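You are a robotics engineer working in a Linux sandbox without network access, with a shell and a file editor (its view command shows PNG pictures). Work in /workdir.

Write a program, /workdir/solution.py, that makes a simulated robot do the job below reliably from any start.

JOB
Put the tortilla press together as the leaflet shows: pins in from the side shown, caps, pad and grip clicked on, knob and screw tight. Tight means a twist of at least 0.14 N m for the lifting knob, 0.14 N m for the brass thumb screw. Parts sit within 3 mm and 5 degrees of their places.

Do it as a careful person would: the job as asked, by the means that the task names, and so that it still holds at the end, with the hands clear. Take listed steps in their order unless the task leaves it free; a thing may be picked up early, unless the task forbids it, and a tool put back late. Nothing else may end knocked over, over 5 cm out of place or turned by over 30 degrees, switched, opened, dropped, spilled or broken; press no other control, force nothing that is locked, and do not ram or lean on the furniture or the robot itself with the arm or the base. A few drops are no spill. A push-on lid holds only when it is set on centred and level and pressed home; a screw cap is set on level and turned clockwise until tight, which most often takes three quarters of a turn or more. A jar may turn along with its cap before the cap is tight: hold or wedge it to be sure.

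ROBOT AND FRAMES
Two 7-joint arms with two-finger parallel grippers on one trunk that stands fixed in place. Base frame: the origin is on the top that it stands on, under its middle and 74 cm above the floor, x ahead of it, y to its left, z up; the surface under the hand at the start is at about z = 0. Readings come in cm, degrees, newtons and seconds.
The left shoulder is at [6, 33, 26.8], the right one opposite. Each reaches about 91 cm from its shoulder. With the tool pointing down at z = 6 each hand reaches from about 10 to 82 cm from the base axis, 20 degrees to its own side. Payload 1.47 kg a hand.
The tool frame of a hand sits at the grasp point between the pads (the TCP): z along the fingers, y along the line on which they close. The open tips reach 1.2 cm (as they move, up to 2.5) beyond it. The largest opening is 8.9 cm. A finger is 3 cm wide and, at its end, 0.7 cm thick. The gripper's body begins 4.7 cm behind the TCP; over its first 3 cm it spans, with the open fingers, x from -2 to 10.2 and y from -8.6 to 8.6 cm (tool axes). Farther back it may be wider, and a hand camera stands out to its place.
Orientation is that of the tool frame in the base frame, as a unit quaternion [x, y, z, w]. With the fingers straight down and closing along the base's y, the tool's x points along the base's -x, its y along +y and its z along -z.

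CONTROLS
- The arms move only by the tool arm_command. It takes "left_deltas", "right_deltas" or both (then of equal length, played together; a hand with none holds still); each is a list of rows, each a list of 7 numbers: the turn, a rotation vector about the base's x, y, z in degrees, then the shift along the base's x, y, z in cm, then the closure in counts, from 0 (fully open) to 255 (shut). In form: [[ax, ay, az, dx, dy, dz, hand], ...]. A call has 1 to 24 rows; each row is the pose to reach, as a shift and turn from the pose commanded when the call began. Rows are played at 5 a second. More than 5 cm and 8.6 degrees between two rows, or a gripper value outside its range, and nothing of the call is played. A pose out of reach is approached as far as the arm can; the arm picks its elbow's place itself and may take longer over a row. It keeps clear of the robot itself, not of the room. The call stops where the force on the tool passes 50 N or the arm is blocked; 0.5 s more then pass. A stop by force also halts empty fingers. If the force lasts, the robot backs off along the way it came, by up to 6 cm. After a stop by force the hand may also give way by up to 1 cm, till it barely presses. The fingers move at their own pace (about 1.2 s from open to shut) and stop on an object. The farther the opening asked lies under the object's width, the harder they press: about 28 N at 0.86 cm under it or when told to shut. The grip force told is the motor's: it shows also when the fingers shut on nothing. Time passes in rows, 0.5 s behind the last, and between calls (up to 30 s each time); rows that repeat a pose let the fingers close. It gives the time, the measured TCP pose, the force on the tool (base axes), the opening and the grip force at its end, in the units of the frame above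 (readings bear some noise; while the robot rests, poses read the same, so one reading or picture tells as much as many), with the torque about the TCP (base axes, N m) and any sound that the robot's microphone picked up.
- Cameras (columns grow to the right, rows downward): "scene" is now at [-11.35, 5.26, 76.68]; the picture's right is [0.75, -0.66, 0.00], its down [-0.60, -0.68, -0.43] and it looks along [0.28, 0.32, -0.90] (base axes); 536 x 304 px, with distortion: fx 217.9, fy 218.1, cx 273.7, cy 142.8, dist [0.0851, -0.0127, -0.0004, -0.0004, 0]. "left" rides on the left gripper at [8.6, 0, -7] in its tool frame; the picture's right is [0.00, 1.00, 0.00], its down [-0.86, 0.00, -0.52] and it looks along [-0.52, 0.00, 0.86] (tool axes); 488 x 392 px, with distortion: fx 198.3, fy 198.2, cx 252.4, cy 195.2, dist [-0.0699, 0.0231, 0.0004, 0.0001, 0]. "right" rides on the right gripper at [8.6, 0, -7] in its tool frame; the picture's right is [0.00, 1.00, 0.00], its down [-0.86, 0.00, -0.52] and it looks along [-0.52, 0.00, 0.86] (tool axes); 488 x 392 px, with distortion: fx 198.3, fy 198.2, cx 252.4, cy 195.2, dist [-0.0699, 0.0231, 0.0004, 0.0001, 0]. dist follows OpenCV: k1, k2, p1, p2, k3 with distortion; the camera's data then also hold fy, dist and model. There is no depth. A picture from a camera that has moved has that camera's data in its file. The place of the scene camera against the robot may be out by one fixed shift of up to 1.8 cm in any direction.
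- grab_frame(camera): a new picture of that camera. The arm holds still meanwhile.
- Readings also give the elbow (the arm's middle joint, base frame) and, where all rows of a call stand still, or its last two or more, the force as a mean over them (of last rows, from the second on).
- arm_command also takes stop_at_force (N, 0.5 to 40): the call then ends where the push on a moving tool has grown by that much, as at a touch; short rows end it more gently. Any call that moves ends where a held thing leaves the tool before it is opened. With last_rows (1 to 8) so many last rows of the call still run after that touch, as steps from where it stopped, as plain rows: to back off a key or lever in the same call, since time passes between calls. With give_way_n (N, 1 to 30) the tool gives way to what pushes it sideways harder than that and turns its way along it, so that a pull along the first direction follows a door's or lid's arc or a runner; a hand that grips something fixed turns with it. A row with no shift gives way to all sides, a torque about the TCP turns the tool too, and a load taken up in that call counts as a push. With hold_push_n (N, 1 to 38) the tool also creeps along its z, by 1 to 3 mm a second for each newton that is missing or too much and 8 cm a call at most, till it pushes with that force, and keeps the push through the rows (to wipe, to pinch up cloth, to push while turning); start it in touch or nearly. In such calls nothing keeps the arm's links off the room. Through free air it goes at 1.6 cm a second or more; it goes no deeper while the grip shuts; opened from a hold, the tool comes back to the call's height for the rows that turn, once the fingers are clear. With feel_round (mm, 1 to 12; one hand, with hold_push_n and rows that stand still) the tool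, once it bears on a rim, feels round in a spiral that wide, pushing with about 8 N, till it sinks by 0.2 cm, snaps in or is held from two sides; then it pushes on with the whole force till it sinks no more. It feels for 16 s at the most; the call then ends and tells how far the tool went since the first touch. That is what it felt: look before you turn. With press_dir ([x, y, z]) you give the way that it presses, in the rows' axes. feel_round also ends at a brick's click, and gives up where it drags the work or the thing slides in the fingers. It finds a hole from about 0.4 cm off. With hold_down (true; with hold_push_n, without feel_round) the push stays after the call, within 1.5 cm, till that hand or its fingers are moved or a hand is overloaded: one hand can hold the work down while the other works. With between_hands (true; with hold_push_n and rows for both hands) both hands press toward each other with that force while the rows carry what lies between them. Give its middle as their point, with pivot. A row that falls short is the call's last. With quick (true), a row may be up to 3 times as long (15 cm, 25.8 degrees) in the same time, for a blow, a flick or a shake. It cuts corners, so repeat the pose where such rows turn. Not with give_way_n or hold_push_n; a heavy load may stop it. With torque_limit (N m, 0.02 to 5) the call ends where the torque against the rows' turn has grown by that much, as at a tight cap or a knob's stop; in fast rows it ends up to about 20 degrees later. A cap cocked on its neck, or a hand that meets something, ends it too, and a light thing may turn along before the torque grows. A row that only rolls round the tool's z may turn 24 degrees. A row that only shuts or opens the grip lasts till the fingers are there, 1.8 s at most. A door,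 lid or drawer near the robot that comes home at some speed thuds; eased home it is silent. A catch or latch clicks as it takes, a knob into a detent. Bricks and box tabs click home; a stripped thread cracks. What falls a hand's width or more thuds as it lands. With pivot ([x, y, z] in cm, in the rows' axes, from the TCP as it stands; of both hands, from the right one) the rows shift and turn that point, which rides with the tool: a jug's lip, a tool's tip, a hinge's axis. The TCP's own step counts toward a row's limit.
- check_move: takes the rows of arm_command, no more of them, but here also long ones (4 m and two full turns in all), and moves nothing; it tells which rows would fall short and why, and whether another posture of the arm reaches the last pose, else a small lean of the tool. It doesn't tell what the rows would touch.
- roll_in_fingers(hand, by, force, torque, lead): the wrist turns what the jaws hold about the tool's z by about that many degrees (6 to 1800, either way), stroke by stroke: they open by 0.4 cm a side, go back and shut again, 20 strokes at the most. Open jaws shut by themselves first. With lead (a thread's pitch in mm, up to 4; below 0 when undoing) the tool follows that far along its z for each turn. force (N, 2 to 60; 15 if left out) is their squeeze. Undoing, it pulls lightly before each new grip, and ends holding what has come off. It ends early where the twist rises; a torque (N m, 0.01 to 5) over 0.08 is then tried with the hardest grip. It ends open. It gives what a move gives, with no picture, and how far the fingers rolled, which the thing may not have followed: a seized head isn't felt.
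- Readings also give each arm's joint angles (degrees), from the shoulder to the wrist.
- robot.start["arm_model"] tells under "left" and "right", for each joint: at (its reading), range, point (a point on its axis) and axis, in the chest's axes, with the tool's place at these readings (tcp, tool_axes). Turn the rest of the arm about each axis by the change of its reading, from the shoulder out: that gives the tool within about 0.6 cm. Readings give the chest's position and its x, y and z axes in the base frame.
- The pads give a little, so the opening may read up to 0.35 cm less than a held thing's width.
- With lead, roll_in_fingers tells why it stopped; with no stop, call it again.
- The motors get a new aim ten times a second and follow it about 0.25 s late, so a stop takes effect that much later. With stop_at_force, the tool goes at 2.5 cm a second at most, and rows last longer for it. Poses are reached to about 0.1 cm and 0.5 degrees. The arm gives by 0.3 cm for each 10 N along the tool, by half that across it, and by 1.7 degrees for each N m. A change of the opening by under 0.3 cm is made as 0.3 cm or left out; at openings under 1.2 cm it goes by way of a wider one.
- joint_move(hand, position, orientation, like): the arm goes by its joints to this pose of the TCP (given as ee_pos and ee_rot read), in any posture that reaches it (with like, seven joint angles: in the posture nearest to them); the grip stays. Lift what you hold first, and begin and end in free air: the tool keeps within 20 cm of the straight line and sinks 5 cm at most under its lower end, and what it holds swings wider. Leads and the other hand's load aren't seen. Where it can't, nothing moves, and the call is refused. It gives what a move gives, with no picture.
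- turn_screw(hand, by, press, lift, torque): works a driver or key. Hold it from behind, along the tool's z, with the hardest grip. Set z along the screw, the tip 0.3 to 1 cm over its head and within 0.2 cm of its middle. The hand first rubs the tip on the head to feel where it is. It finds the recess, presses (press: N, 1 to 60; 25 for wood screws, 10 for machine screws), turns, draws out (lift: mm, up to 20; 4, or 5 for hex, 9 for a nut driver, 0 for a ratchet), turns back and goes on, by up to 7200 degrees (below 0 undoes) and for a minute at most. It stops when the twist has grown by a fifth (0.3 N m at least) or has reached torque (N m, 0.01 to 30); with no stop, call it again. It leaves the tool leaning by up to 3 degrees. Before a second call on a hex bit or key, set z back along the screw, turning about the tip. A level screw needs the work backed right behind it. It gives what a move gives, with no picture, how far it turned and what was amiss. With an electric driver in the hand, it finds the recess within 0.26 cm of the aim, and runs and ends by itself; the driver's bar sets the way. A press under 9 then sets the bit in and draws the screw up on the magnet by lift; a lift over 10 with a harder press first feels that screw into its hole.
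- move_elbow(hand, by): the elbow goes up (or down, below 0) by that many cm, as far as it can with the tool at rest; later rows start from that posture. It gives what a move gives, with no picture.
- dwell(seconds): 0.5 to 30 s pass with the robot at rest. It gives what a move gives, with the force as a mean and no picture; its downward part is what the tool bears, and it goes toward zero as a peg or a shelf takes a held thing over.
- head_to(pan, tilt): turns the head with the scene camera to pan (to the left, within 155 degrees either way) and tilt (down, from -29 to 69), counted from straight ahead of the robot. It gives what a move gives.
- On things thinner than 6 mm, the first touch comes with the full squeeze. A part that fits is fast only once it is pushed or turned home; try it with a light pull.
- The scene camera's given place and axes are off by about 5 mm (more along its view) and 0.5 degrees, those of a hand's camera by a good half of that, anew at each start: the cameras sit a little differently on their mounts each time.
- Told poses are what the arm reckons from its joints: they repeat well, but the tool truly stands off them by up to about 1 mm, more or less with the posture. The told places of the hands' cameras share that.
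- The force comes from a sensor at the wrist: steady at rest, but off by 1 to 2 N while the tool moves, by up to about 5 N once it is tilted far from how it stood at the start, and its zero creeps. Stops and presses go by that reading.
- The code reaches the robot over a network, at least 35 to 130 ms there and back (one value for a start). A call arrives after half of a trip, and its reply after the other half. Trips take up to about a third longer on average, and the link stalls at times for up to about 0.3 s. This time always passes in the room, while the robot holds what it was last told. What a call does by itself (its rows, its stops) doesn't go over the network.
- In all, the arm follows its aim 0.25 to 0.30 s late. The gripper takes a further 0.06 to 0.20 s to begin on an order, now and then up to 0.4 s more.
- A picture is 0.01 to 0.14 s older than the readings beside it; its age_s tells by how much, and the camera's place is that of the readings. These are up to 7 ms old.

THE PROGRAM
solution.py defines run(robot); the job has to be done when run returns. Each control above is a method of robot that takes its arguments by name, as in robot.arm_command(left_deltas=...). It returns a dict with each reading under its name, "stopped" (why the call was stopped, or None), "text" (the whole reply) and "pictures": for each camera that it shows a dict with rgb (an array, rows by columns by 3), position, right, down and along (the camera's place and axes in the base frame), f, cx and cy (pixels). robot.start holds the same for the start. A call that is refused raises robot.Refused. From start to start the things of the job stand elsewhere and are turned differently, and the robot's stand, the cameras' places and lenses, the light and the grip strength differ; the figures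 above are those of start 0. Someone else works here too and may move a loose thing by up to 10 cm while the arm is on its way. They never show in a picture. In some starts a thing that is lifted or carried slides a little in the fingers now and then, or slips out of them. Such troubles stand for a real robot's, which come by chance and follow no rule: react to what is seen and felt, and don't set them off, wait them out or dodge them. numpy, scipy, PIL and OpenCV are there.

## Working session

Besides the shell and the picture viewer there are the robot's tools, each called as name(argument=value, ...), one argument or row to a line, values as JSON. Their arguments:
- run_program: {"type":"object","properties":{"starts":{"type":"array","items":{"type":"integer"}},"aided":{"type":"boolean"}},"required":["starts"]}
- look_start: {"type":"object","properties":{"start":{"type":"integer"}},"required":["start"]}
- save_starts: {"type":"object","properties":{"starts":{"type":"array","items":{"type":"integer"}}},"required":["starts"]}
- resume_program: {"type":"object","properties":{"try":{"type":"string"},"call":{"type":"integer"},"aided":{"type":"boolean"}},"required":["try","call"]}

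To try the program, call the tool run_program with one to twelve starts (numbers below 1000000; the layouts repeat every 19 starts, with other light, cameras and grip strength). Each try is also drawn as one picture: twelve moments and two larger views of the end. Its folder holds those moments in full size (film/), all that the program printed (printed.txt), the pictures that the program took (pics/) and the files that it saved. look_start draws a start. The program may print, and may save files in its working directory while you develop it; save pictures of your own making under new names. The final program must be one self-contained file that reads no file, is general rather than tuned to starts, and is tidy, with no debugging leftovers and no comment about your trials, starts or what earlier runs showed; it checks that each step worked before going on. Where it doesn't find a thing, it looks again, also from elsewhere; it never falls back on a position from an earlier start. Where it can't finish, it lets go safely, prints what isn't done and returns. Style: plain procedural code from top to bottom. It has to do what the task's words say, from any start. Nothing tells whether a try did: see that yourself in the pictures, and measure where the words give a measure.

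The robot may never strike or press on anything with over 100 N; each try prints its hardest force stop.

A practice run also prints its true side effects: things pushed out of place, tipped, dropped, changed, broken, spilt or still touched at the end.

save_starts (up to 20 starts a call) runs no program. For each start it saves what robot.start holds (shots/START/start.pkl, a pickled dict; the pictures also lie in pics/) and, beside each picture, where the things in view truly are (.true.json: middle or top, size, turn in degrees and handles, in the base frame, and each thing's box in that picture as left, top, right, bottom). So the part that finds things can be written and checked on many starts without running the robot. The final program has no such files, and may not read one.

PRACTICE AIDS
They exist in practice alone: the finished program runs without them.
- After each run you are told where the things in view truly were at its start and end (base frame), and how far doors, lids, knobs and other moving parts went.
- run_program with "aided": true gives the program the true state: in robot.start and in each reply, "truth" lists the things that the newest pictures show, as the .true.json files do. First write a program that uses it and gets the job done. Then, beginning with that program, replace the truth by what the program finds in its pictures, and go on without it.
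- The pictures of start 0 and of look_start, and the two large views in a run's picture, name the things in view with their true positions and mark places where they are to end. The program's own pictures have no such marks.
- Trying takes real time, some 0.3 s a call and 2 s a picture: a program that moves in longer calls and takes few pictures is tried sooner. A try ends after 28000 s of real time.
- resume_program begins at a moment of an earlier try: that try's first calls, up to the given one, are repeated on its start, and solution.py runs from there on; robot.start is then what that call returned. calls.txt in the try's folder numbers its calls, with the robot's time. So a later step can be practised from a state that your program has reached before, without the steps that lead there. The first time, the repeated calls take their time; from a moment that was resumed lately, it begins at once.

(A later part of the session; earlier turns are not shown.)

```bash
cd /workdir && cat src/k_*.py src/l_*.py src/m_*.py src/n_*.py
```

```text
# ---------------------------------------------------------------- keeping track of the parts

SURVEY = {"right": ((30, -14), (19, -5), (30, 12)), "left": ((27, 78), (30, 57), (30, 35))}
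SURE = {"base": 1.0, "board": 1.2, "liner": 1.2, "plate": 1.1}   # marks that a search must reach; for other parts less will do


def survey(count):
    """Pictures of the whole table; each count has other viewpoints. The first also tell how the cameras sit."""
    views = []
    for hand, spots in SURVEY.items():
        for (x, y), opening in zip(spots, (OPEN_GAP, 5.0, 2.0)):
            travel(hand, pointing_down((x + 5 * (count % 3), y, 34), 10 + 25 * (count % 3) * np.sign(y), -15))
            set_gap(hand, opening)
            views.append(look(hand))
        if count == 0:
            MOUNT[hand] = fit_mount(views[-3:])[0]
    return views


def views_of(point):
    """Pictures of a point's surroundings from three sides."""
    yaws = np.arange(0, 360, 30)
    tools = np.array([pointing_down((*point[:2], 0), yaw, lean) @ frame((2, 0, -21)) for yaw in yaws for lean in (-10, 10, -30)])
    costs = {hand: strain(hand, tools, (gap(hand),), obstacles()) for hand in ([LOAD["hand"]] if LOAD else HANDS)}
    hand, views = min(costs, key=lambda hand: np.sort(costs[hand])[:12].clip(0, 30).sum()), []
    while len(views) < 3 and np.isfinite(costs[hand].min()):
        best = costs[hand].argmin()
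        costs[hand][abs(wrap(np.repeat(yaws, 3) - yaws[best // 3])) < 50] = np.inf
        travel(hand, tools[best])
        views.append(look(hand))
    return views


def spot(name, views, near=None):
    """Searches some views for a thing, and notes where it is if they show it."""
    others = all_but(name, *family(name))
    if kind_of(name) not in ("base", "board"):
        colour = COLOUR[kind_of(name)]
        alike = {"white": ("white", "metal"), "metal": ("white", "metal")}.get(colour, (colour,))
        others = {other: T for other, T in others.items() if near is None and other != "board" or COLOUR[kind_of(other)] in alike}
    allowed = (GRID[..., 0] > -5) & (ROOM["sheets"] < 8) & ~footprint(others, 0.6)
    if near is not None:
        allowed &= np.linalg.norm(GRID - near[:2], axis=-1) < 16
    mark, T = search(name, views, allowed) if views else (0, None)
    if mark > SURE.get(name, 0.8 if near is None else 1.0):
        put(name, T)
        LOST.pop(name, None)
    if name == "board" and name in WORLD and not family(name) and not DONE:
        for part, place in CRADLES.items():
            WORLD[part], BEARER[part] = WORLD[name] @ place, name


def find(name):
    """Looks for a thing round the place where it was last, then all over the table."""
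    if LOST[name] is not None:
        spot(name, views_of(LOST[name]), LOST[name])
    if name in LOST and not LOAD:
        views, NOW["surveys"] = survey(NOW["surveys"]), NOW["surveys"] + 1
        for thing in list(LOST):
            spot(thing, views)
        if not LOST:
            map_room(views)
    if name in LOST:
        if LOAD:
            LOAD["misses"] = np.inf
        raise Trouble("the %s can't be found" % name)


def refit(name, views, freedom=IN_PLACE, pivot=None, starts=NEARBY, enough=0.75):
    """Fits a thing that should be about where it was last seen. Tells whether it is."""
    others, best = neighbours(name, WORLD[name]), (WORLD[name], 0.0)
    for start in starts:
        if best[1] < enough:
            best = max(best, fit(name, WORLD[name] @ start, views, freedom, pivot, others), key=lambda found: found[1])
    T, share = best
    if share < 0.5 or share + colour_match(name, T, views) < 0.7:
        return False
    put(name, T)
    return True


def check_loose(name, views):
    """Makes sure where a part lies that is about to be taken."""
    kind, T = kind_of(name), WORLD[name]
    if BEARER.get(name) == "board":
        if len(views) == 1 and not refit("board", views, ON_FLOOR):
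            lose("board", "has been moved")
        T = WORLD["board"] @ CRADLES[name] if len(views) == 1 else T
        mark, T = judged(name, T, views, IN_PLACE * [1, 1, 0.1, 0.3, 0.3, 1.5] * (2 if kind == "lever" else 1))
    elif kind in RESTS:
        mark, T = judged(name, T, views)
        other = best_rest(name, middle_of(name, T), at(WORLD[name], CORNERS[kind])[:, 2].min(), views)
        mark, T = other if other[0] > mark + 0.2 else (mark, T)
    else:
        mark, T = judged(name, T, views, ON_FLOOR * ([1, 1, 1, 1, 1, 1] if kind == "base" else [1, 1, 3, 8, 8, 1]))
    if mark < 0.85:
        lose(name, "is not where it was")
    put(name, T)


def check_bearer(name, views):
    """Makes sure where a part's seat is."""
    bearer, seat = SEATS[name][0], seat_of(name)
    freedom = IN_PLACE * ([1, 1, 1, 8, 3, 2] if bearer == "lever" else [1, 1, 1, 2, 2, 2] if bearer == "plate" else 1)
    if not refit(bearer, views, freedom, frame(seat[:3, 3], WORLD[bearer][:3, :3])):
        lose("base", "has been moved")


def check_load(view):
    """Makes sure how the held part sits in the fingers: as it was taken, unless a slide fits clearly better."""
    name, taken, hand = LOAD["name"], LOAD["taken"], LOAD["hand"]
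    down = unit(-tool(hand)[2, :3] * [1, 0, 1])
    pivot = frame(Z * (tip_reach(gap(hand)) - 0.7), np.column_stack([np.cross(Y, down), Y, down]))
    T, share = fit(name, taken, [view], AS_TAKEN, pivot, held=True)
    if share < 0.62:
        starts = [pivot @ frame(Z * drop, turn(Y, swivel)) @ inverse(pivot) for drop in (0, 0.4, 0.8) for swivel in (0, -10, 10, -22, 22)]
        slid = max((fit(name, start @ taken, [view], SLID, pivot, held=True) for start in starts), key=lambda found: found[1])
        T = slid[0] if slid[1] > share + 0.22 else T
    LOAD["frame"] = T
    view["loads"] = [(shape_of(name), load_frame())]


# ---------------------------------------------------------------- taking and placing

DONE = set()
# How far from its seat a part has entered, the force that ends its way in, and the sideways offsets to try if it misses.
ACROSS = [(0, 0), (0.2, 0), (-0.2, 0), (0, 0.2), (0, -0.2)]
ENTRY = {"liner": (0.0, 3, [(0, 0)]), "plate": (1.3, 3, [(x, 0) for x in (0, 0.1, -0.1, 0.2, -0.2)]),
         "lever": (1.3, 3, [(x, 0) for x in (0, 0.1, -0.1, 0.2, -0.2)]),
         "pin": (6.3, 6, [(0, 0), (0.35, 0), (-0.35, 0), (0, 0.3), (0, -0.3), (0.7, 0)]), "cap": (0.1, 6, [(0, 0)]),
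         "grip": (5.9, 10, [(0, 0), (0.3, 0), (-0.3, 0), (0, 0.25), (0, -0.25)]),
         "pad": (0.2, 4, ACROSS), "knob": (0.55, 4, ACROSS), "screw": (0.85, 4, [(0, 0)])}


def let_go(hand, opening):
    """Opens the fingers and draws them back."""
    if LOAD:
        WORLD[LOAD["name"]] = load_frame()
        LOAD.clear()
    set_gap(hand, opening)
    move(hand, backed(tool(hand), 3.0), 1.0)


def close_at(hand, goal, name):
    """Lowers the open fingers round a part and shuts them on it."""
    kind = kind_of(name)
    settle(hand, backed(goal, 2.5))
    if push(hand, goal, 6, 0.5) > 0.4:
        FAILED.append((hand, goal))
        move(hand, backed(tool(hand), 3.0))
        raise Trouble("the fingers met something on their way to the %s" % name)
    settle(hand, goal)
    set_gap(hand, 0)
    if abs(gap(hand) - WIDTH[kind]) > 0.38:
        let_go(hand, OPENING[kind])
        raise Trouble("the fingers did not close on the %s" % name)


def grasp(name, way):
    """Goes to a loose part, looks where it is now, and shuts the fingers on it. Gives its frame in the tool's axes."""
    hand, start, views = way["hand"], way["start"], []
    travel(hand, shifted(start @ way["grasp"], 8 * Z))
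    set_gap(hand, OPENING[kind_of(name)])
    for _ in range(2):
        if views:
            move(hand, backed(start @ way["grasp"], 2.5))
        views.append(look(hand))
        check_loose(name, views)
        T = WORLD[name]
        start = T if kind_of(name) in HANDLES else frame(T[:3, 3], axes_about(T[:3, 2], start[:3, 0]))
        if apart(start, way["start"]) > 1.5:
            raise Trouble("the %s lies otherwise than it seemed" % name)
    close_at(hand, start @ way["grasp"], name)
    held = inverse(tool(hand)) @ start
    centred = inverse(way["grasp"])
    held[:3, :3] = Rotation.align_vectors([Y], [held[:3, :3] @ centred[1, :3]])[0].as_matrix() @ held[:3, :3]
    held[1, 3] -= at(held, way["grasp"][:3, 3])[1]
    return held


def make_room():
    """Slides the base to where the hands have more room, if there is such a place. Tells whether it did."""
    goal = roomier_place()
    way = goal is not None and best_way("base", WORLD["base"], goal[None], False)
    if way:
        hand, held = way["hand"], grasp("base", way)
        move(hand, frame(at(goal @ inverse(held), (0, 0, 0)) * [1, 1, 0] + Z * tool(hand)[2, 3], (goal @ inverse(held))[:3, :3]), 0.5)
        set_gap(hand, OPENING["base"])
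        put("base", tool(hand) @ held)
        move(hand, shifted(tool(hand), 10 * Z))
        if not refit("base", [look(hand)], ON_FLOOR):
            lose("base", "did not follow the hand")
    return bool(way)


def fetch(name):
    """Takes a part in a way that gets it to its seat, or at least nearer to that."""
    if not seat_is_open(name) and not make_room():
        raise Trouble("there is no room to fit the %s" % name)
    way = way_to_seat(name, WORLD[name])
    if not way or way["cost"] > 8:
        way = cheapest([way, way_by_table(name, WORLD[name])])
    if not way:
        raise Trouble("there is no way to take the %s" % name)
    hand, held = way["hand"], grasp(name, way)
    lay, cradled = WORLD.pop(name), BEARER.pop(name, None)
    LOAD.update(name=name, hand=hand, way=way, taken=held, frame=held, misses=0, lay=None if cradled else lay)
    if push(hand, shifted(tool(hand), 1.5 * Z), 10, 0.5) > 0.5:
        move(hand, lay @ inverse(held), 0.5)
        let_go(hand, OPENING[kind_of(name)])
        raise Trouble("the %s is stuck" % name)


def set_down():
    """Puts the held part on the table: where that was planned, else at the handiest free spot."""
    name, hand, way = LOAD["name"], LOAD["hand"], LOAD["way"]
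    goal = way["goal"]
    if way["fitting"] or LOAD["misses"]:
        choices = [releases(name, point, (rest_of(name, way["start"]),), (0.0, 0.5)) for point in free_spots(name, 5)]
        choices += [(LOAD["lay"][None], np.zeros(1))] if LOAD["lay"] is not None else []
        if not choices:
            raise Trouble("there is no room to put the %s down" % name)
        goals, costs = map(np.concatenate, zip(*choices))
        goal = goals[(costs + placing_strain(name, hand, goals, inverse(LOAD["frame"])[None], False)[0]).argmin()]
    travel(hand, shifted(goal @ inverse(LOAD["frame"]), 5 * Z))
    check_load(look(hand))
    move(hand, shifted(goal @ inverse(LOAD["frame"]), 1.5 * Z), 1.5)
    push(hand, goal @ inverse(LOAD["frame"]), 4, 0.2)
    let_go(hand, OPENING[kind_of(name)])
    lose(name, "has been set down")


def line_up(name):
    """Carries the held part to the start of its way in. Gives its frame on the seat."""
    hand, lead_in, views = LOAD["hand"], frame(Z * LEAD_IN[kind_of(name)]), []
    goals = spins(name, seat_of(name))
    costs = placing_strain(name, hand, goals, inverse(LOAD["frame"])[None], True)[0]
    if not np.isfinite(costs.min()):
        LOAD["misses"] = np.inf
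        raise Trouble("the %s can't be fitted as it is held" % name)
    spin = inverse(seat_of(name)) @ goals[costs.argmin()]
    planned = start = goals[costs.argmin()] @ lead_in @ inverse(LOAD["frame"])
    travel(hand, shifted(planned, 3.5 * Z))
    for _ in range(2):
        if views and push(hand, start, 6, 0.5) > 0.5:
            move(hand, shifted(start, 3.5 * Z))
            raise Trouble("something is in the way of the %s" % name)
        views.append(look(hand))
        check_load(views[-1])
        check_bearer(name, views)
        start = seat_of(name) @ spin @ lead_in @ inverse(LOAD["frame"])
        if apart(start, planned) > 1.2:
            raise Trouble("the %s or its seat has shifted" % name)
    return seat_of(name) @ spin


def deliver(name):
    """Brings the held part onto its seat and lets go of it."""
    kind, hand = kind_of(name), LOAD["hand"]
    goal, (entry, limit, offsets) = line_up(name), ENTRY[kind]

    def pose(back, offset=(0, 0)):
        level = axes_about(goal[:3, 2], Z if abs(goal[2, 2]) < 0.9 else goal[:3, 0])
        return shifted(goal, level @ [*offset, back]) @ inverse(LOAD["frame"])

    for offset in offsets:
        settle(hand, pose(LEAD_IN[kind], offset))
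        if push(hand, pose(entry, offset), limit, 0.15) < (0.3 if len(offsets) > 1 else 0.7):
            break
        move(hand, pose(LEAD_IN[kind], offset), 0.5)
    else:
        raise Trouble("the %s does not go in" % name)
    if kind in ("plate", "lever", "pin", "grip"):
        home = pose(0.35 if kind == "grip" else -0.1, offset if kind in HANDLES else (0, 0))
        if push(hand, home, limit + (kind != "pin") * 2, 0.2 if kind in HANDLES else 0.4) > (4.5 if kind == "pin" else 0.7):
            move(hand, pose(LEAD_IN[kind]), 0.5)
            DONE.discard({"back pin": "plate", "front pin": "lever"}.get(name))
            raise Trouble("the %s stops short of its seat" % name)
    if kind in THREADED:
        move(hand, shifted(load_frame() @ FIRST_TURN @ inverse(LOAD["frame"]), -0.08 * Z))
    let_go(hand, WIDTH[kind] + 1.2)
    WORLD[name], BEARER[name] = WORLD[name] if kind in THREADED else seat_of(name), SEATS[name][0]


# ---------------------------------------------------------------- making the parts fast

def come_to(name, tools, costs, opening, touching):
    """Brings a hand over the handiest of some tool frames, given in the axes of a part's bearer, and looks from there.

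    Gives the hand, that frame's index and the view."""
    bearer, maps = SEATS[name][0], obstacles(*touching)
    table = np.array([strain(hand, WORLD[bearer] @ tools, (opening,), maps) + costs for hand in HANDS])
    if not np.isfinite(table.min()):
        make_room()
        raise Trouble("there is no room to work on the %s" % name)
    row, index = np.unravel_index(table.argmin(), table.shape)
    hand, before = HANDS[row], WORLD[bearer]
    travel(hand, shifted(before @ tools[index], 5 * Z))
    set_gap(hand, opening)
    view = look(hand)
    check_bearer(name, [view])
    if apart(before, WORLD[bearer]) > 1.5:
        raise Trouble("the press has shifted")
    return hand, index, view


def holds_at_seat(name):
    """The fitting grasps of a part on its seat, in its bearer's axes, with what speaks against each."""
    tools, costs = grasps(kind_of(name), True)
    goals = spins(name, SEATS[name][1])
    return (goals[None] @ tools[:, None]).reshape(-1, 4, 4), np.repeat(costs, len(goals))


def out_of_seat(name, view, backs=(0.0,)):
    """Finds a round part on the line of its seat. Tells how far out it stands."""
    seat = WORLD[name] = seat_of(name)
    if not refit(name, [view], np.array([0.08, 0.08, 0.4, 0.02, 0.02, 0.001]), seat @ frame(MIDDLE[kind_of(name)]),
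                 [frame(Z * back) for back in backs], 1.0):
        lose(name, "is not on its seat")
    return at(inverse(seat), middle_of(name, WORLD[name]))[2] - MIDDLE[kind_of(name)][2]


def press_till_snap(hand, direction, step):
    """Presses on bit by bit. Tells whether a snap was heard."""
    snaps, start, before = NOW["snaps"], tool(hand)[:3, 3], np.array(NOW[hand + "_force"])
    for _ in range(14):
        stopped = move(hand, shifted(tool(hand), direction * step), step)
        if stopped or NOW["snaps"] > snaps or (before - NOW[hand + "_force"]) @ direction > 30 or (tool(hand)[:3, 3] - start) @ direction > 1.5:
            break
    return NOW["snaps"] > snaps


def check_lying(name):
    """Makes sure that the liner, the plate or the lever lies in its place, and centres it within its hinge's play."""
    hinged = {"plate": "back cap", "lever": "front cap"}.get(name) in DONE
    handles = ("knob", "screw") if hinged and name == "plate" else (name,)
    if len(handles) > 1:
        tools = np.array([SEATS[name][1] @ pointing_down(SEATS[handle][1][:3, 3] + Z * 3.7, yaw, lean) for handle in handles
                          for lean in (0, -15, 15) for yaw in (90, -90)])
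        costs = np.zeros(len(tools))
    else:
        tools, costs = holds_at_seat(name)
    hand, index, view = come_to(name, tools, costs, max(OPENING[handle] for handle in handles), handles)
    if not refit(name, [view], IN_PLACE * [1, 1, 2, 6, 3, 3]):
        if hinged:
            raise Trouble("the %s can't be made out" % name)
        lose(name, "is not on its seat")
    off = inverse(seat_of(name)) @ WORLD[name]
    if hinged and abs(at(off, (0, 12 * (name == "lever"), 0))[0]) > 0.12:
        close_at(hand, WORLD["base"] @ tools[index], handles[index * len(handles) // len(tools)])
        let_go(hand, gap(hand) + 1.2)
        put(name, seat_of(name))
    elif not hinged and (np.linalg.norm(off[:3, 3]) > (0.3 if name == "liner" else 0.45) or np.linalg.norm(rotation_between(np.eye(4), off)) > 4.5):
        del BEARER[name]
        raise Trouble("the %s lies askew" % name)


def push_pin_home(name):
    tools, costs = holds_at_seat(name)
    hand, index, view = come_to(name, tools, costs, OPENING["pin"], (name,))
    out = out_of_seat(name, view, np.arange(0, 5, 0.8))
    if out > 0.17:
        home = WORLD["base"] @ tools[index]
        close_at(hand, shifted(home, seat_of(name)[:3, 2] * out), name)
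        left = push(hand, shifted(home, seat_of(name)[:3, 2] * -0.3), 6, 0.2)
        let_go(hand, WIDTH["pin"] + 1.2)
        if left > 0.7:
            raise Trouble("the %s does not go home" % name)
    WORLD[name] = seat_of(name)


def click_cap(name):
    """One finger holds the pin by pressing on its head, while the other squeezes the cap on."""
    pin, tip, slope = name.replace("cap", "pin"), np.array([5.25, SEATS[name][1][1, 3], 3.5]), turn(Y, 6)
    tools = np.array([frame(tip - slope @ X * OPEN_GAP / 2, slope) @ pointing_down((0, 0, 0), yaw, lean) @ frame(-Z * tip_reach(OPEN_GAP))
                      for lean in (0, -12, 12) for yaw in (90, -90)])
    hand, index, view = come_to(name, tools, np.repeat([0, 1, 1], 2), OPEN_GAP, (name, pin))
    if out_of_seat(pin, view, (0.0, 0.8, 1.6)) > 0.6:
        DONE.discard(pin)
    out = out_of_seat(name, view, (0.2,))
    if pin not in DONE:
        raise Trouble("the %s has slid back" % pin)
    goal, snaps = shifted(WORLD["base"] @ tools[index], WORLD["base"][:3, 0] * max(0.0, out - 0.25)), NOW["snaps"]
    settle(hand, shifted(goal, 1.5 * Z))
    if push(hand, shifted(goal, -0.6 * Z), 6, 0.15) < 1.0:
        pressure = min(22 + 6 * NOW["troubles"], 36)
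        play(hand, [tool(hand)] * 8, hold_push_n=pressure)
        CLOSURE[hand] = 255
        play(hand, [tool(hand)] * 6, hold_push_n=pressure)
        set_gap(hand, gap(hand) + 0.5)
    move(hand, shifted(tool(hand), 3 * Z), 1.0)
    if NOW["snaps"] == snaps:
        raise Trouble("the %s has not clicked" % name)
    WORLD[name], WORLD[pin] = seat_of(name), seat_of(pin)


def click_pad(name):
    """Presses the pad home with the shut fingers."""
    top = SEATS[name][1][2, 3] + CORNERS[name][:, 2].max()
    tools = np.array([pointing_down((0, 0, top + 0.5), yaw, lean) @ frame(-Z * tip_reach(0)) for lean in (0, -10, 10) for yaw in range(0, 360, 30)])
    hand, index, view = come_to(name, tools, np.repeat([0, 1, 1], 12), 0.0, (name,))
    out_of_seat(name, view, (0.1, 0.9))
    goal, snaps = WORLD["plate"] @ tools[index], NOW["snaps"]
    move(hand, shifted(goal, Z))
    push(hand, shifted(goal, -Z), 6, 0.2)
    clicked = NOW["snaps"] > snaps or press_till_snap(hand, -Z, 0.25)
    move(hand, shifted(goal, 3 * Z))
    if not clicked:
        raise Trouble("the pad has not clicked")
    WORLD[name] = seat_of(name)


def click_grip(name):
    """Takes the grip again and pushes it home; faster at each try, so that the press has no time to slide."""
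    tools, costs = holds_at_seat(name)
    hand, index, view = come_to(name, tools, costs, OPENING[name], (name, "lever"))
    along = seat_of(name)[:3, 2]
    close_at(hand, shifted(WORLD["lever"] @ tools[index], along * out_of_seat(name, view, (0.3, 1.0))), name)
    start, clicked = tool(hand), press_till_snap(hand, -along, min(0.3 + 0.7 * NOW["troubles"], 2.4))
    move(hand, shifted(tool(hand), 0.25 * along + Z * (start[2, 3] - tool(hand)[2, 3])), 0.5)
    let_go(hand, OPENING[name])
    if not clicked:
        raise Trouble("the grip has not clicked")
    WORLD[name] = seat_of(name)


def tighten(name):
    """Rolls the knob or the screw down its thread till the twist tells that it is tight."""
    place, run = SEATS[name][1][:3, 3], ENTRY[name][0]
    tools = np.array([pointing_down(place + Z * (3.65 + run), yaw) for yaw in range(0, 360, 15)])
    hand, index, view = come_to(name, tools, 0, WIDTH[name] + 1.3, (name,))
    out = out_of_seat(name, view, (run, 0.0, 1.1))
    goal = frame(middle_of(name, WORLD[name]) * [1, 1, 0] + Z * (seat_of(name)[2, 3] + 3.65 + out), (WORLD["plate"] @ tools[index])[:3, :3])
    close_at(hand, goal, name)
    stopped = None
    for _ in range(2):
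        stopped = stopped or call("roll_in_fingers", hand=hand, by=1440, force=15, torque=0.21, lead=1.5 if name == "screw" else 1.0)
    let_go(hand, WIDTH[name] + 1.3)
    view = look(hand)
    check_bearer(name, [view])
    if out_of_seat(name, view, (0.0, run)) > 0.3 or "twist" not in (stopped or ""):
        raise Trouble("the %s is not tight" % name)
    WORLD[name] = seat_of(name)


SECURE = {"liner": check_lying, "plate": check_lying, "lever": check_lying, "pin": push_pin_home, "cap": click_cap,
          "pad": click_pad, "grip": click_grip, "knob": tighten, "screw": tighten}


# ---------------------------------------------------------------- the job

def work_on(name):
    """Does the next thing that is needed to get a part home."""
    if LOAD and (LOAD["name"] != name or LOAD["misses"] > 2 or not LOAD["way"]["fitting"]):
        set_down()
    elif LOST:
        find(next(iter(LOST)))
    elif not NOW["slid"]:
        make_room()
        NOW["slid"] = True
    elif LOAD:
        deliver(name)
    elif BEARER.get(name) != SEATS[name][0]:
        fetch(name)
    else:
        SECURE[kind_of(name)](name)
        DONE.add(name)


def assemble():
    """Works through the leaflet's steps that are not done. Tells whether all of them are done then."""
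    troubles = dict.fromkeys(SEATS, 0)
    while len(DONE) < len(SEATS):
        name = next(name for name in SEATS if name not in DONE)
        try:
            work_on(name)
        except Trouble as trouble:
            print("%s: %s" % (name, trouble))
            troubles[name] += 1
            if LOAD:
                LOAD["misses"] += 1
            if troubles[name] > 12:
                return False
        NOW["troubles"] = troubles[name] if name not in DONE else 0
    return True


def clear_away():
    """Puts down what is still held and takes the hands clear."""
    for action in (lambda: LOAD and set_down(), lambda: LOAD and let_go(LOAD["hand"], OPEN_GAP), lambda: glide(BUSY[0], PARK[BUSY[0]])):
        try:
            action()
        except Trouble as trouble:
            print(trouble)


def run(robot):
    NOW.update(robot.start, robot=robot, snaps=0, surveys=0, troubles=0, slid=False)
    LOST.update(dict.fromkeys(("base", "board", "liner", "plate", "pad", "knob", "screw")))
    if assemble():
        DONE.difference_update(("plate", "back pin", "lever", "front pin"))
        assemble()
    clear_away()
    missing = [name for name in SEATS if name not in DONE]
    print("Not done: " + ", ".join(missing) if missing else "The press is put together.")
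```

```bash
cd /workdir && cat dev/x.py dev/mk.sh dev/emb.py dev/e22.py dev/t_load.py dev/rl.py dev/ov.py dev/ed.py dev/lg.sh
```

```text
# ======================================================== development logger
import pickle, time, traceback, copy
np.set_printoptions(precision=2, suppress=True, linewidth=200)
TN={'base':'press base','board':'parts board','liner':'press liner','plate':'top plate','pad':'lever pad','knob':'lifting knob','screw':'brass thumb screw','lever':'press lever','grip':'lever grip','pin':'hinge pin','cap':'pin cap'}
_LOG=open('log.txt','w'); _N=[0]; _VIEWS=[]; _STATES=[]; _DEPTH=[0]
def log(*a):
    print('%4d %6.1f'%(_N[0],NOW.get('clock',0)),'  '*_DEPTH[0]+' '.join(str(x) for x in a),file=_LOG,flush=True)
def ps(T): return '%s x%.1f z%s'%(T[:3,3],heading(T[:3,0]),np.round(T[:3,2],3))
def terr(name,T):
    if T is None: return ''
    k=kind_of(name); ts=[t for t in (NOW.get('truth') or []) if t['name']==TN[k]]
    if not ts: return ''
    m=middle_of(name,T); t=min(ts,key=lambda t:np.linalg.norm(m-t['centre']))
    if k in RESTS: return 'ERR %s tilt %.0f/%s'%(m-t['centre'],angle(T[:3,2],Z),t['tilt'])
    yaw=heading(T[:3,0])
    return 'ERR %s yaw %.1f'%(m-t['centre'],wrap(yaw-t['yaw']))
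class _Spy:
    def __init__(s,r): s._r=r; s.start=r.start; s.Refused=r.Refused
    def __getattr__(s,n):
        f=getattr(s._r,n)
        def g(**k):
            _N[0]+=1
            try: r=f(**k)
            except s._r.Refused as e:
                log('REFUSED',n,str(e)[:200]); raise
            if n=='grab_frame':
                if 'truth' in r: NOW['truth']=r['truth']
                return r
            h=k.get('hand') or ('left' if 'left_deltas' in k else 'right')
            ex=[l for l in r['text'].split('\n') if l.startswith(('heard','fingers rolled'))]
            F=np.array(r[h+'_force'])
            if r['stopped'] or ex or np.linalg.norm(F)>4 or n!='arm_command':
                log('.',n[:5],h[0],r[h+'_ee_pos'],'F',F,'gap',r[h+'_finger_gap'],(r['stopped'] or '')[:70],ex or '','t=%.1f'%r['clock'])
            return r
        return g
def _wrap(fn,before=None,after=None,indent=False):
    f=globals()[fn]
    def g(*a,**k):
        if before: log(before(*a,**k))
        _DEPTH[0]+=indent; t0=time.process_time()
        try: r=f(*a,**k)
        finally: _DEPTH[0]-=indent
        if after:
            s=after(r,*a,**k)
            if s: log(s+(' cpu %.1f'%(time.process_time()-t0) if time.process_time()-t0>1 else ''))
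        return r
    globals()[fn]=g
def _state(): return copy.deepcopy(dict(WORLD=WORLD,BEARER=BEARER,MOUNT=MOUNT,LOAD=LOAD,LOST=LOST,DONE=DONE,FAILED=FAILED,BUSY=BUSY,CLOSURE=CLOSURE,WOOD=WOOD,NOW={k:v for k,v in NOW.items() if k not in ('robot','pictures','arm_model')}))
def _looked(v,hand):
    _VIEWS.append(dict(call=_N[0],camera=hand,told=v['tool']@MOUNT[hand],focal=v['focal'],centre=v['centre'],dist=v['dist'],tool=v['tool'],gap=v['gap'],joints={h:joints_of(h) for h in HANDS},state=_state()))
    return 'look %s %s'%(hand,ps(tool(hand)))
def _work(name):
    _STATES.append((_N[0],name,_state())); return '== work_on '+name
def _way(w): return w and '%s cost %.1f start-tool %s goal-tool %s'%(w['hand'],w['cost'],ps(w['start']@w['grasp']),ps(w['goal']@w['grasp']))
_wrap('look',after=_looked)
_wrap('work_on',before=_work,indent=True)
_wrap('fit_mount',after=lambda r,v:'mount %s share %.2f'%(r[0][:3,3]-[8.6,0,-7],r[1]))
_wrap('search',after=lambda r,n,*a:'search %s mark %.2f %s %s'%(n,r[0],r[1] is not None and ps(r[1]),terr(n,r[1])))
_wrap('way_to_seat',after=lambda r,n,s:_DEPTH[0]<=2 and 'way_to_seat %s'%_way(r))
_wrap('way_by_table',after=lambda r,n,s:'way_by_table %s'%_way(r),indent=True)
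_wrap('roomier_place',after=lambda r:'roomier %s from %s'%(r is not None and ps(r),ps(WORLD['base'])))
_wrap('push',after=lambda r,h,g,l,*a:'push left %.2f lim %s at %s'%(r,l,tool(h)[:3,3]))
_wrap('travel',after=lambda r,h,g:'travelled %s %s q%s'%(h,ps(tool(h)),joints_of(h).round(0)))
_wrap('out_of_seat',after=lambda r,n,*a:'out_of_seat %s %.2f'%(n,r))
_wrap('close_at',after=lambda r,h,g,n:'closed on %s gap %.2f at %s'%(n,gap(h),ps(tool(h))))
_wrap('let_go',after=lambda r,h,o:'let go')
_LAST={}
_fit=fit
def fit(name,T,views,*a,**k):
    r=_fit(name,T,views,*a,**k); _LAST.setdefault('shares',[]).append(r[1]); return r
_judged=judged
def judged(*a,**k):
    r=_judged(*a,**k); _LAST.setdefault('marks',[]).append(r[0]); return r
def _clear(f):
    def g(*a,**k):
        _LAST.clear(); return f(*a,**k)
    return g
for _n in ('refit','check_loose','check_load'): globals()[_n]=_clear(globals()[_n])
_wrap('refit',after=lambda r,n,v,*a,**k:'refit %s %s share %.2f col %.2f %s %s'%(n,r,max(_LAST['shares']),colour_match(n,WORLD[n],v),ps(WORLD[n]),terr(n,WORLD[n])))
_wrap('check_loose',after=lambda r,n,v:'loose %s mark %.2f %s %s'%(n,max(_LAST['marks']),ps(WORLD[n]),terr(n,WORLD[n])))
_wrap('check_load',after=lambda r,v:'load share %.2f n%d moved %s turned %s %s'%(max(_LAST['shares']),len(_LAST['shares']),middle_of(LOAD['name'],LOAD['frame'])-middle_of(LOAD['name'],LOAD['taken']),rotation_between(LOAD['taken'],LOAD['frame']).round(1),terr(LOAD['name'],load_frame()))+' TAKEN '+terr(LOAD['name'],tool(LOAD['hand'])@LOAD['taken'])+' s0 %.2f'%_LAST['shares'][0])
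_wrap('lose',before=lambda n,w:'LOSE %s %s marks %s'%(n,w,np.round(max(_LAST.get('marks',[0])),2)))
for _n in ('find','fetch','deliver','set_down','make_room','clear_away'): _wrap(_n,before=lambda *a,_n=_n:_n+' '+' '.join(a),indent=True)
_print=print
def print(*a,**k):
    if 'file' not in k: log('PRINT',*a); _print('[%d %.0f]'%(_N[0],NOW.get('clock',0)),*a)
    else: _print(*a,**k)
_run=run
def run(robot):
    try: _run(_Spy(robot))
    except Exception:
        print(traceback.format_exc()[-1200:])
    finally:
        pickle.dump(dict(views=_VIEWS,states=_STATES,ROOM={k:(v.astype(np.float16) if v.dtype.kind=='f' else v) for k,v in ROOM.items()}),open('log.pkl','wb'))
        print('cpu %.0f'%time.process_time())
#!/bin/bash
# mk.sh [experiment.py] : library + logger + experiment -> solution.py
cd /workdir; cat $(ls src/[a-y]_*.py) dev/x.py $1 > solution.py; python3 -c "import ast;ast.parse(open('solution.py').read())"; date
"""emb.py run call experiment.py : builds solution.py that restores the logged state at that call (a view's call or a work_on call) and runs exp(robot)"""
import sys,base64,zlib,subprocess
exec(open('/workdir/dev/rl.py').read())
R=Run(sys.argv[1]); call=int(sys.argv[2])
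cands=[(c,0,v['state']) for c,v in R.views.items() if c<=call]+[(c,1,st) for c,n,st in R.states if c<=call]
c,_,st=sorted(cands,key=lambda x:x[:2])[-1]
st=copy.deepcopy(st); st['MOUNT']=R.mount
st['NOW']={k:v for k,v in st['NOW'].items() if k in ('snaps','surveys','troubles','slid')}
room={k:(v.astype(np.float16) if v.dtype.kind=='f' else v) for k,v in R.room.items()}
blob=base64.b64encode(zlib.compress(pickle.dumps((st,room),2))).decode()
open('/tmp/exp.py','w').write('''
import base64,zlib
_BLOB=%r
def _run(robot):
    st,room=pickle.loads(zlib.decompress(base64.b64decode(_BLOB)))
    for k,v in st.items():
        g=globals()[k]
        if isinstance(g,list): g[:]=v
        else: g.update(v)
    ROOM.update({k:(v.astype(np.float32) if v.dtype.kind=='f' else v) for k,v in room.items()})
    NOW.update(robot.start,robot=robot)
    if 'left_ee_pos' not in NOW or 'right_ee_pos' not in NOW: call('dwell',seconds=0.5)
    _N[0]=%d
    exp(robot)
'''%(blob,call)+open(sys.argv[3]).read())
print('state of call',c); subprocess.call(['/workdir/dev/mk.sh','/tmp/exp.py'])
def rep(h,tag):
    look(h)
    B=WORLD['base']; Rb=B[:3,:3]; T=inverse(B)@tool(h); g=gap(h); s=np.sign(T[0,1])
    a=at(T,(0,-s*g/2,tip_reach(min(g,8.9)))); b=at(T,(0,s*g/2,tip_reach(min(g,8.9))))
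    _print('%-6s A %s B %s gap %.2f F %s M %s G %.1f sn %d'%(tag,a,b,g,(Rb.T@NOW[h+'_force']).round(1),(Rb.T@NOW[h+'_moment'])[1].round(2),NOW[h+'_gripper_force'],NOW['snaps']),truth('pin'),truth('cap'))
def truth(n):
    t=[t for t in NOW['truth'] if t['name']=='press base'][0]; B=flat(t['centre'][0],t['centre'][1],t['yaw'])
    return [np.round(at(inverse(B),t['centre'])[0],2) for t in NOW['truth'] if t['name']==TN[n] and t['centre'][2]>3]
def exp(robot):
    h=BUSY[0]; G=8.9
    B=WORLD['base']; ex=B[:3,0]
    y=HINGE_Y*np.sign(at(inverse(B),tool(h)[:3,3])[1]); yaw=90*np.sign((inverse(B)@tool(h))[1,0])
    def pose(ax,az,tilt): return B@frame((ax,y,az),turn(Y,tilt))@frame(X*G/2)@pointing_down((0,0,0),yaw)@frame(-Z*tip_reach(G))
    set_gap(h,G)
    settle(h,pose(-3.2,5.6,0))
    push(h,pose(-3.2,4.4,0),6,0.2); settle(h,pose(-3.2,4.4,0)); rep(h,'touch')
    for N in (5,10,16,22,28):
        play(h,[tool(h)]*8,hold_push_n=N,press_dir=[0,0,-1]); rep(h,'press')
    CLOSURE[h]=255
    play(h,[tool(h)]*5,hold_push_n=N,press_dir=[0,0,-1]); rep(h,'close')
exec(open('/workdir/dev/rl.py').read())
DROPPED=np.array([0.05,0.03,0.3,0.001,0.004,0.005])
def held_fit(view,name,taken,hand_tool,g):
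    down=unit(-hand_tool[2,:3]*[1,0,1])
    pivot=frame(Z*(tip_reach(g)-0.7),np.column_stack([np.cross(Y,down),Y,down]))
    sq=np.diag([1,min(1,g/2.12) if name=='grip' else 1,1,1])
    T0,s0=fit(name,sq@taken,[view],AS_TAKEN,pivot,held=True,reaches=(4,3,2,1.5))
    res=[fit(name,frame(down*d)@sq@taken,[view],DROPPED,pivot,held=True,reaches=(4,3,2,1.5)) for d in (0.3,0.6,0.9,1.2)]
    T1,s1=max(res,key=lambda r:r[1])
    return inverse(sq)@T0,s0,inverse(sq)@T1,s1
rows=[]
for r in sys.argv[1:]:
    R=Run(r)
    for c,m in R.views.items():
        L=m['state']['LOAD']
        if not L or L['hand']!=m['camera']: continue
        v=R.view(c); n=L['name']
        T0,s0,T1,s1=held_fit(v,n,L['taken'],v['tool'],v['gap'])
        ts=[t for t in NOW['truth'] if t['name']==TN[kind_of(n)]]
        if not ts: continue
        def err(T):
            mm=middle_of(n,v['tool']@T); t=min(ts,key=lambda t:np.linalg.norm(mm-t['centre'])); return mm-t['centre']
        rows.append((kind_of(n),r,c,s0,s1,err(T0),err(T1),np.linalg.norm(T1[:3,3]-T0[:3,3])))
pickle.dump(rows,open('/tmp/rows.pkl','wb'))
for k in SHAPES:
    rs=[x for x in rows if x[0]==k]
    ok=[x for x in rs if np.linalg.norm(x[5])<0.27]; bad=[x for x in rs if np.linalg.norm(x[5])>=0.27]
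    if not rs: continue
    print(k,len(ok),'s0',np.percentile([x[3] for x in ok],[0,10,50,100]),'gain (moved>.2)',np.percentile([x[4]-x[3] for x in ok if x[7]>0.2] or [0],[50,90,100]))
    for x in bad: print('    ',x[1],x[2],'s0 %.2f s1 %.2f'%x[3:5],x[5],x[6])
"""Offline access to the views of a logged run: R=Run('026_start1'); v=R.view(191) restores the state and gives the view."""
import pickle,glob,sys,time,copy,os
for f in sorted(glob.glob('/workdir/src/[a-y]_*.py')): exec(open(f).read())
np.set_printoptions(precision=2, suppress=True, linewidth=200)
TN={'base':'press base','board':'parts board','liner':'press liner','plate':'top plate','pad':'lever pad','knob':'lifting knob','screw':'brass thumb screw','lever':'press lever','grip':'lever grip','pin':'hinge pin','cap':'pin cap'}
def ps(T): return '%s x%.1f z%s'%(T[:3,3],heading(T[:3,0]),np.round(T[:3,2],3))
def terr(name,T):
    if T is None: return ''
    k=kind_of(name); ts=[t for t in (NOW.get('truth') or []) if t['name']==TN[k]]
    if not ts: return ''
    m=middle_of(name,T); t=min(ts,key=lambda t:np.linalg.norm(m-t['centre']))
    if k in RESTS: return 'ERR %s tilt %.0f/%s'%(m-t['centre'],angle(T[:3,2],Z),t['tilt'])
    return 'ERR %s yaw %.1f'%(m-t['centre'],wrap(heading(T[:3,0])-t['yaw']))
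def restore(st):
    st=copy.deepcopy(st)
    for T in st['WORLD'].values(): T[:3,:3]=Rotation.from_matrix(T[:3,:3]).as_matrix()
    for k,v in st.items():
        g=globals()[k]
        if isinstance(g,list): g[:]=v
        else: g.clear(); g.update(v)
class Run:
    def __init__(s,name):
        s.dir='/workdir/runs/'+name; d=pickle.load(open(s.dir+'/log.pkl','rb'))
        s.views={v['call']:v for v in d['views']}; s.files=dict(zip(s.views,sorted((f for f in glob.glob(s.dir+'/pics/*.png') if not os.path.basename(f).startswith('000')),key=lambda f:int(os.path.basename(f).split('_')[0])))); s.states=d['states']
        s.room={k:(v.astype(np.float32) if v.dtype.kind=='f' else v) for k,v in d['ROOM'].items()}; ROOM.update(s.room)
        s.mount=None; m={}
        for h in HANDS:
            cs=[c for c in sorted(s.views) if s.views[c]['camera']==h][:3]
            if len(cs)==3:
                v0=s.views[cs[0]]; MOUNT[h]=inverse(v0['tool'])@v0['told']; m[h]=fit_mount([s.view(c,False) for c in cs])[0]
        s.mount=m; MOUNT.update(m)
    def state(s,call):
        ROOM.update(s.room); restore([st for st in s.states if st[0]<=call][-1][2]); MOUNT.update(s.mount)
    def view(s,call,state=True):
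        m=s.views[call]; st=m['state']
        if state: ROOM.update(s.room); restore(st); MOUNT.update(s.mount)
        rgb=cv2.imread(s.files[call])[:,:,::-1].copy()
        L=st['LOAD']; loads=[(shape_of(L['name']),m['tool']@L['frame'])] if L else []
        pic=dict(rgb=rgb,position=m['told'][:3,3],right=m['told'][:3,0],down=m['told'][:3,1],along=m['told'][:3,2],f=m['focal'][0],fy=m['focal'][1],cx=m['centre'][0],cy=m['centre'][1],dist=m['dist'])
        return make_view(pic,m['camera'],m['tool'],m['gap'],robot_shapes(m['joints'],m['camera']),loads)
def overlay(v,things,sc=2,held=()):
    """things: names in WORLD or (name,T)"""
    im=cv2.resize(v['rgb'][:,:,::-1],None,fx=sc,fy=sc,interpolation=cv2.INTER_CUBIC)
    for th in things:
        n,T=(th,WORLD[th]) if isinstance(th,str) else th
        isload=LOAD and LOAD['name']==n
        p,uv,nr=seen_edges(v,shape_of(n),T,[] if isload else (neighbours(n,T) if n in WORLD else [])+v['loads'])
        if len(p)<2: continue
        off,st=edge_offsets(v,uv,nr,1.5); ok=(abs(off)<1.1)&(st>4)
        for u,o in zip(uv,ok): cv2.circle(im,tuple(int(round(x*16)) for x in (u+.5)*sc-.5),12,(0,255,0) if o else (255,0,255),-1,cv2.LINE_AA,4)
    return im
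def grid(ims,cols,out):
    H=max(i.shape[0] for i in ims);W=max(i.shape[1] for i in ims)
    ims=[cv2.copyMakeBorder(i,0,H-i.shape[0],0,W-i.shape[1],0) for i in ims]
    while len(ims)%cols: ims.append(ims[0]*0)
    cv2.imwrite(out,np.vstack([np.hstack(ims[i:i+cols]) for i in range(0,len(ims),cols)]))
def crop(im,v,point,half,sc):
    u=project(v,[point])[0]*sc; x,y=int(u[0]),int(u[1]); h=int(half*sc)
    im=cv2.copyMakeBorder(im,h,h,h,h,0); x=min(max(x,0),im.shape[1]-2*h); y=min(max(y,0),im.shape[0]-2*h)
    return im[y:y+2*h,x:x+2*h]
"""ov.py out cols scale run:call:name,name ..."""
exec(open('/workdir/dev/rl.py').read())
ims=[]
for a in sys.argv[4:]:
    r,c,n=a.split(':'); R=Run(r); v=R.view(int(c))
    th=[x for x in n.split(',') if x in WORLD]+([(LOAD['name'],load_frame())] if LOAD and 'L' in n.split(',') else [])
    ims.append(overlay(v,th,float(sys.argv[3])))
grid(ims,int(sys.argv[2]),'/workdir/v/'+sys.argv[1]+'.png')
def sub(f,a,b):
    f='/workdir/'+f; s=open(f).read(); assert a in s,(f,a); open(f,'w').write(s.replace(a,b))
def between(f,a,b,new):
    f='/workdir/'+f; s=open(f).read(); i=s.index(a); j=s.index(b,i) if b else len(s); open(f,'w').write(s[:i]+new+s[j:])
#!/bin/bash
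# lg.sh run from to [width]
awk -v a=$2 -v b=$3 '$1>=a && $1<=b' /workdir/runs/$1/log.txt | grep -v " look \|== work_on" | sed -E 's/  +/ /g; s/stopped in row ([0-9]+) \([a-z]+ hand\): the force on the tool changed.*  ?t=/STOP\1 t=/; s/\[ /[/g' | cut -c1-${4:-190}
```

```bash
cd /workdir && dev/lg.sh 027_start5 250 345 200 | head -90
```

```text
 250 679.9 push left 0.07 lim 6 at [32.46 30.37 7.23]
 251 681.3 closed on lever gap 1.41 at [32.46 30.37 7.23] x-176.8 z[0. -0. -1.]
 252 682.7 push left 0.08 lim 10 at [32.49 30.31 8.77]
 252 682.7 deliver lever
 256 693.9 travelled left [35.58 49.64 15.16] x89.4 z[-0. -0.01 -1. ] q[-53. -21. 23. 149. 11. 51. 51.]
 257 693.9 load share 0.81 n1 moved [0.01 -0.01 -0. ] turned [-0. -0. 0.2] ERR [-0.06 -0.09 -0.03] yaw 0.2 TAKEN ERR [-0.06 -0.1 -0.03] yaw 0.4 s0 0.81
 257 693.9 refit base True share 0.79 col 0.00 [35.49 46.08 0. ] x180.0 z[0. 0. 1.] ERR [-0.01 -1.32 0.24] yaw -0.0
 258 696.6 push left 0.06 lim 6 at [35.53 48.69 11.59]
 259 696.6 load share 0.82 n1 moved [0.01 -0. -0. ] turned [0. -0. 0.2] ERR [0.02 -0.12 -0.01] yaw -0.4 TAKEN ERR [0.02 -0.13 -0.01] yaw -0.2 s0 0.82
 259 696.6 refit base True share 0.62 col 0.46 [35.5 46.01 0. ] x179.9 z[0. 0. 1.] ERR [-0. -1.39 0.24] yaw -0.1
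 261 701.3 push left 0.04 lim 3 at [35.52 48.62 10.11]
 262 701.3 . arm_c l [35.54, 48.68, 9.23] F [-0.4 -0.2 -1.5] gap 1.41 STOP8 t=703.4
 263 703.4 . arm_c l [35.56, 48.7, 9.1] F [-0.5 0.4 -0.4] gap 1.41 STOP4 t=704.8
 263 704.8 push left 0.39 lim 5 at [35.56 48.7 9.1 ]
 265 707.8 let go
 266 708.8 travelled left [35.48 48.63 13.89] x89.8 z[-0. -0. -1.] q[-51. -20. 23. 152. 11. 48. 53.]
 268 710.0 refit base True share 0.55 col 0.22 [35.57 45.92 0. ] x180.0 z[0. 0. 1.] ERR [0.07 -1.48 0.24] yaw -0.0
 268 710.0 refit lever True share 0.87 col 0.33 [35.56 55.87 3.87] x-180.0 z[-0. -0.03 1. ] ERR [-0.04 -0.1 -0.06] yaw 0.0
 268 710.0 fetch front pin
 268 710.0 way_to_seat left cost 2.8 start-tool [25.24 25.23 3.97] x-87.0 z[-0.17 -0.01 -0.98] goal-tool [40.38 55.52 5.5 ] x180.0 z[-0. 0. -1.]
 270 717.0 travelled left [25.26 25.23 11.87] x-87.1 z[-0.17 -0.01 -0.98] q[8. -39. 11. 168. 12. 61. -77.]
 272 717.8 refit board True share 0.98 col 0.56 [36.32 23.11 0. ] x-87.4 z[0. 0. 1.] ERR [0.02 0.11 0. ] yaw -0.4
 272 717.8 loose front pin mark 1.38 [25.27 16.12 2.1 ] x95.6 z[-0.06 1. -0. ] ERR [0. 0.06 -0. ] tilt 90/90
 274 719.1 loose front pin mark 1.26 [25.25 16.1 2.1 ] x94.5 z[-0.06 1. -0. ] ERR [-0.02 0.05 -0. ] tilt 90/90
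 275 721.2 push left 0.07 lim 6 at [24.99 25.2 4.01]
 276 722.6 closed on front pin gap 1.60 at [24.99 25.2 4.01] x-87.1 z[-0.17 -0.01 -0.98]
 277 724.0 push left 0.12 lim 10 at [25.09 25.25 5.46]
 277 724.0 deliver front pin
 281 735.4 travelled left [48.02 55.48 9.01] x-179.9 z[-0. 0. -1.] q[-36. 13. 8. 126. -3. 41. 154.]
 282 735.4 load share 0.84 n1 moved [0.03 -0.04 -0. ] turned [0. 0. -0.3] ERR [0.05 0.04 -0.03] tilt 90/90 TAKEN ERR [0.08 0.08 -0.03] tilt 90/90 s0 0.84
 282 735.4 refit base True share 0.53 col 0.60 [35.83 46.74 0. ] x-178.7 z[0. 0. 1.] ERR [0.33 -0.66 0.24] yaw 1.3
 283 738.1 push left 0.09 lim 6 at [48.09 56.64 5.61]
 284 738.1 load share 0.72 n1 moved [0.03 -0.04 -0. ] turned [-0. 0. -0.2] ERR [0.03 -0. 0.06] tilt 90/90 TAKEN ERR [0.06 0.04 0.06] tilt 90/90 s0 0.72
 284 738.1 refit base True share 0.81 col 0.58 [35.63 47.44 0. ] x-179.7 z[0. 0. 1.] ERR [0.13 0.04 0.24] yaw 0.3
 284 738.1 PRINT front pin: the front pin or its seat has shifted
 284 738.1 deliver front pin
 286 740.7 travelled left [48.06 57.11 9.01] x-179.9 z[-0.01 -0.01 -1. ] q[-36. 14. 6. 123. -2. 43. 152.]
 287 740.7 load share 0.78 n1 moved [0.02 -0.03 0. ] turned [0. -0. -0.2] ERR [0.08 -0.04 0. ] tilt 90/90 TAKEN ERR [0.11 -0.01 0. ] tilt 90/90 s0 0.78
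 287 740.7 refit base True share 0.68 col 0.55 [35.75 47.43 0. ] x-179.2 z[0. 0. 1.] ERR [0.25 0.03 0.24] yaw 0.8
 288 743.2 push left 0.10 lim 6 at [48.19 57.18 5.46]
 289 743.2 load share 0.63 n1 moved [0.01 -0.03 0. ] turned [0. -0. -0.2] ERR [0.13 0.01 0.04] tilt 90/90 TAKEN ERR [0.14 0.04 0.04] tilt 90/90 s0 0.63
 289 743.2 refit base True share 0.78 col 0.55 [35.73 47.44 0. ] x-179.3 z[0. 0. 1.] ERR [0.23 0.04 0.24] yaw 0.7
 291 747.2 push left 0.03 lim 6 at [46.7 57.21 5.51]
 292 747.2 . arm_c l [46.38, 57.19, 5.62] F [1. -0.5 -0.3] gap 1.6 STOP3 t=748.4
 293 748.4 . arm_c l [46.31, 57.21, 5.59] F [-0.5 -0.3 -0.6] gap 1.6 STOP3 t=749.5
 293 749.5 push left 6.00 lim 6 at [46.31 57.21 5.59]
 294 751.1 PRINT front pin: the front pin stops short of its seat
 294 751.1 set_down 
 297 757.8 travelled left [25.56 65.41 7.86] x59.9 z[-0.04 -0.06 -1. ] q[-56. 1. -3. 143. 0. 40. 1.]
 298 757.8 load share 0.89 n1 moved [0.01 -0.01 -0. ] turned [-0. 0. -0.1] ERR [-0.05 -0.08 -0. ] tilt 86/95 TAKEN ERR [-0.04 -0.09 -0. ] tilt 86/95 s0 0.89
 300 761.8 push left 0.07 lim 4 at [25.55 65.5 2.94]
 302 764.4 let go
 302 764.4 LOSE front pin has been set down marks 0
 302 764.4 PRINT lever: the front pin has been set down
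 302 764.4 find front pin
 304 767.0 travelled left [30.62 74.16 20.34] x60.0 z[-0.09 -0.15 -0.98] q[-61. 11. 2. 106. -0. 73. 1.]
 306 769.5 travelled left [33.35 69.29 20.27] x-0.3 z[-0.17 0. -0.98] q[-56. 4. 7. 116. -9. 67. -46.]
 308 774.0 travelled left [24.94 74.21 20.39] x120.4 z[0.09 -0.15 -0.98] q[-62. 3. -7. 116. 9. 67. 48.]
 309 774.0 search front pin mark 0.97 [30.08 73.22 0.27] x-120.1 z[-0.5 -0.86 0.08] ERR [0.01 -0.11 0.02] tilt 86/94 cpu 3.2
 311 781.7 travelled right [35. -14.02 33.99] x-15.0 z[0.25 -0.07 -0.97] q[44. -33. -2. 132. -14. 74. 60.]
 314 785.1 travelled right [23.99 -5.01 34. ] x-14.9 z[0.25 -0.06 -0.97] q[50. -33. 13. 130. -8. 79. 77.]
 317 788.8 travelled right [35.09 12.04 34.02] x34.8 z[0.21 0.15 -0.97] q[53. 0. 7. 103. -7. 64. 27.]
 321 796.3 travelled left [31.99 78.06 34. ] x35.1 z[0.22 0.14 -0.97] q[-56. -3. -7. 106. 8. 64. -30.]
 324 800.1 travelled left [34.97 56.95 34. ] x34.8 z[0.21 0.15 -0.97] q[-50. -33. 8. 132. 7. 65. -10.]
 327 803.6 travelled left [35.05 34.99 34.04] x34.8 z[0.21 0.15 -0.97] q[-39. -55. 25. 140. 17. 78. 12.]
 329 805.0 search front pin mark 0.65 [25.35 1.13 0.25] x83.5 z[0.11 0.99 0.08] ERR [-10.14 -32.16 -2.9 ] tilt 86/90 cpu 3.2
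 329 805.0 PRINT lever: the front pin can't be found
 329 805.0 find front pin
 330 811.5 travelled left [30.49 74.17 20.26] x60.4 z[-0.09 -0.15 -0.98] q[-63. 11. 4. 106. -1. 73. 2.]
 332 814.0 travelled left [33.43 69.3 20.41] x-0.3 z[-0.17 0. -0.98] q[-59. 4. 10. 116. -9. 68. -46.]
 334 818.5 travelled left [25.01 74.12 20.3 ] x120.1 z[0.09 -0.15 -0.98] q[-64. 3. -5. 117. 9. 67. 47.]
 335 818.5 search front pin mark 1.01 [30.1 73.2 0.27] x-120.2 z[-0.5 -0.86 0.08] ERR [0.02 -0.12 0.03] tilt 85/94 cpu 3.3
 336 824.2 travelled left [35.61 50.02 13.86] x91.0 z[-0. -0. -1.] q[-43. -18. 13. 150. 6. 47. 57.]
 338 825.4 refit base True share 0.83 col 0.64 [35.43 47.37 0. ] x-179.1 z[0. 0. 1.] ERR [0.03 -0.03 0.24] yaw -0.1
 338 825.4 refit lever True share 0.76 col 0.17 [35.21 56.73 3.85] x-178.3 z[-0. -0.03 1. ] ERR [-0.02 0.77 -0.1 ] yaw -0.3
 338 825.4 fetch front pin
 338 825.4 way_to_seat left cost 1.4 start-tool [25.61 65.5 2.88] x59.8 z[-0.04 -0.07 -1. ] goal-tool [40.08 57.04 5.5 ] x-179.1 z[-0. -0. -1.]
 339 827.8 travelled left [25.65 65.54 10.94] x60.0 z[-0.03 -0.07 -1. ] q[-52. -3. -7. 141. -0. 46. 1.]
 341 828.6 loose front pin mark 1.65 [30.03 73.14 0.26] x-120.1 z[-0.5 -0.86 0.08] ERR [-0.05 -0.19 0.02] tilt 86/94
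 343 830.0 loose front pin mark 1.57 [30.08 73.2 0.24] x-120.2 z[-0.5 -0.86 0.08] ERR [-0. -0.12 -0.01] tilt 86/94
```

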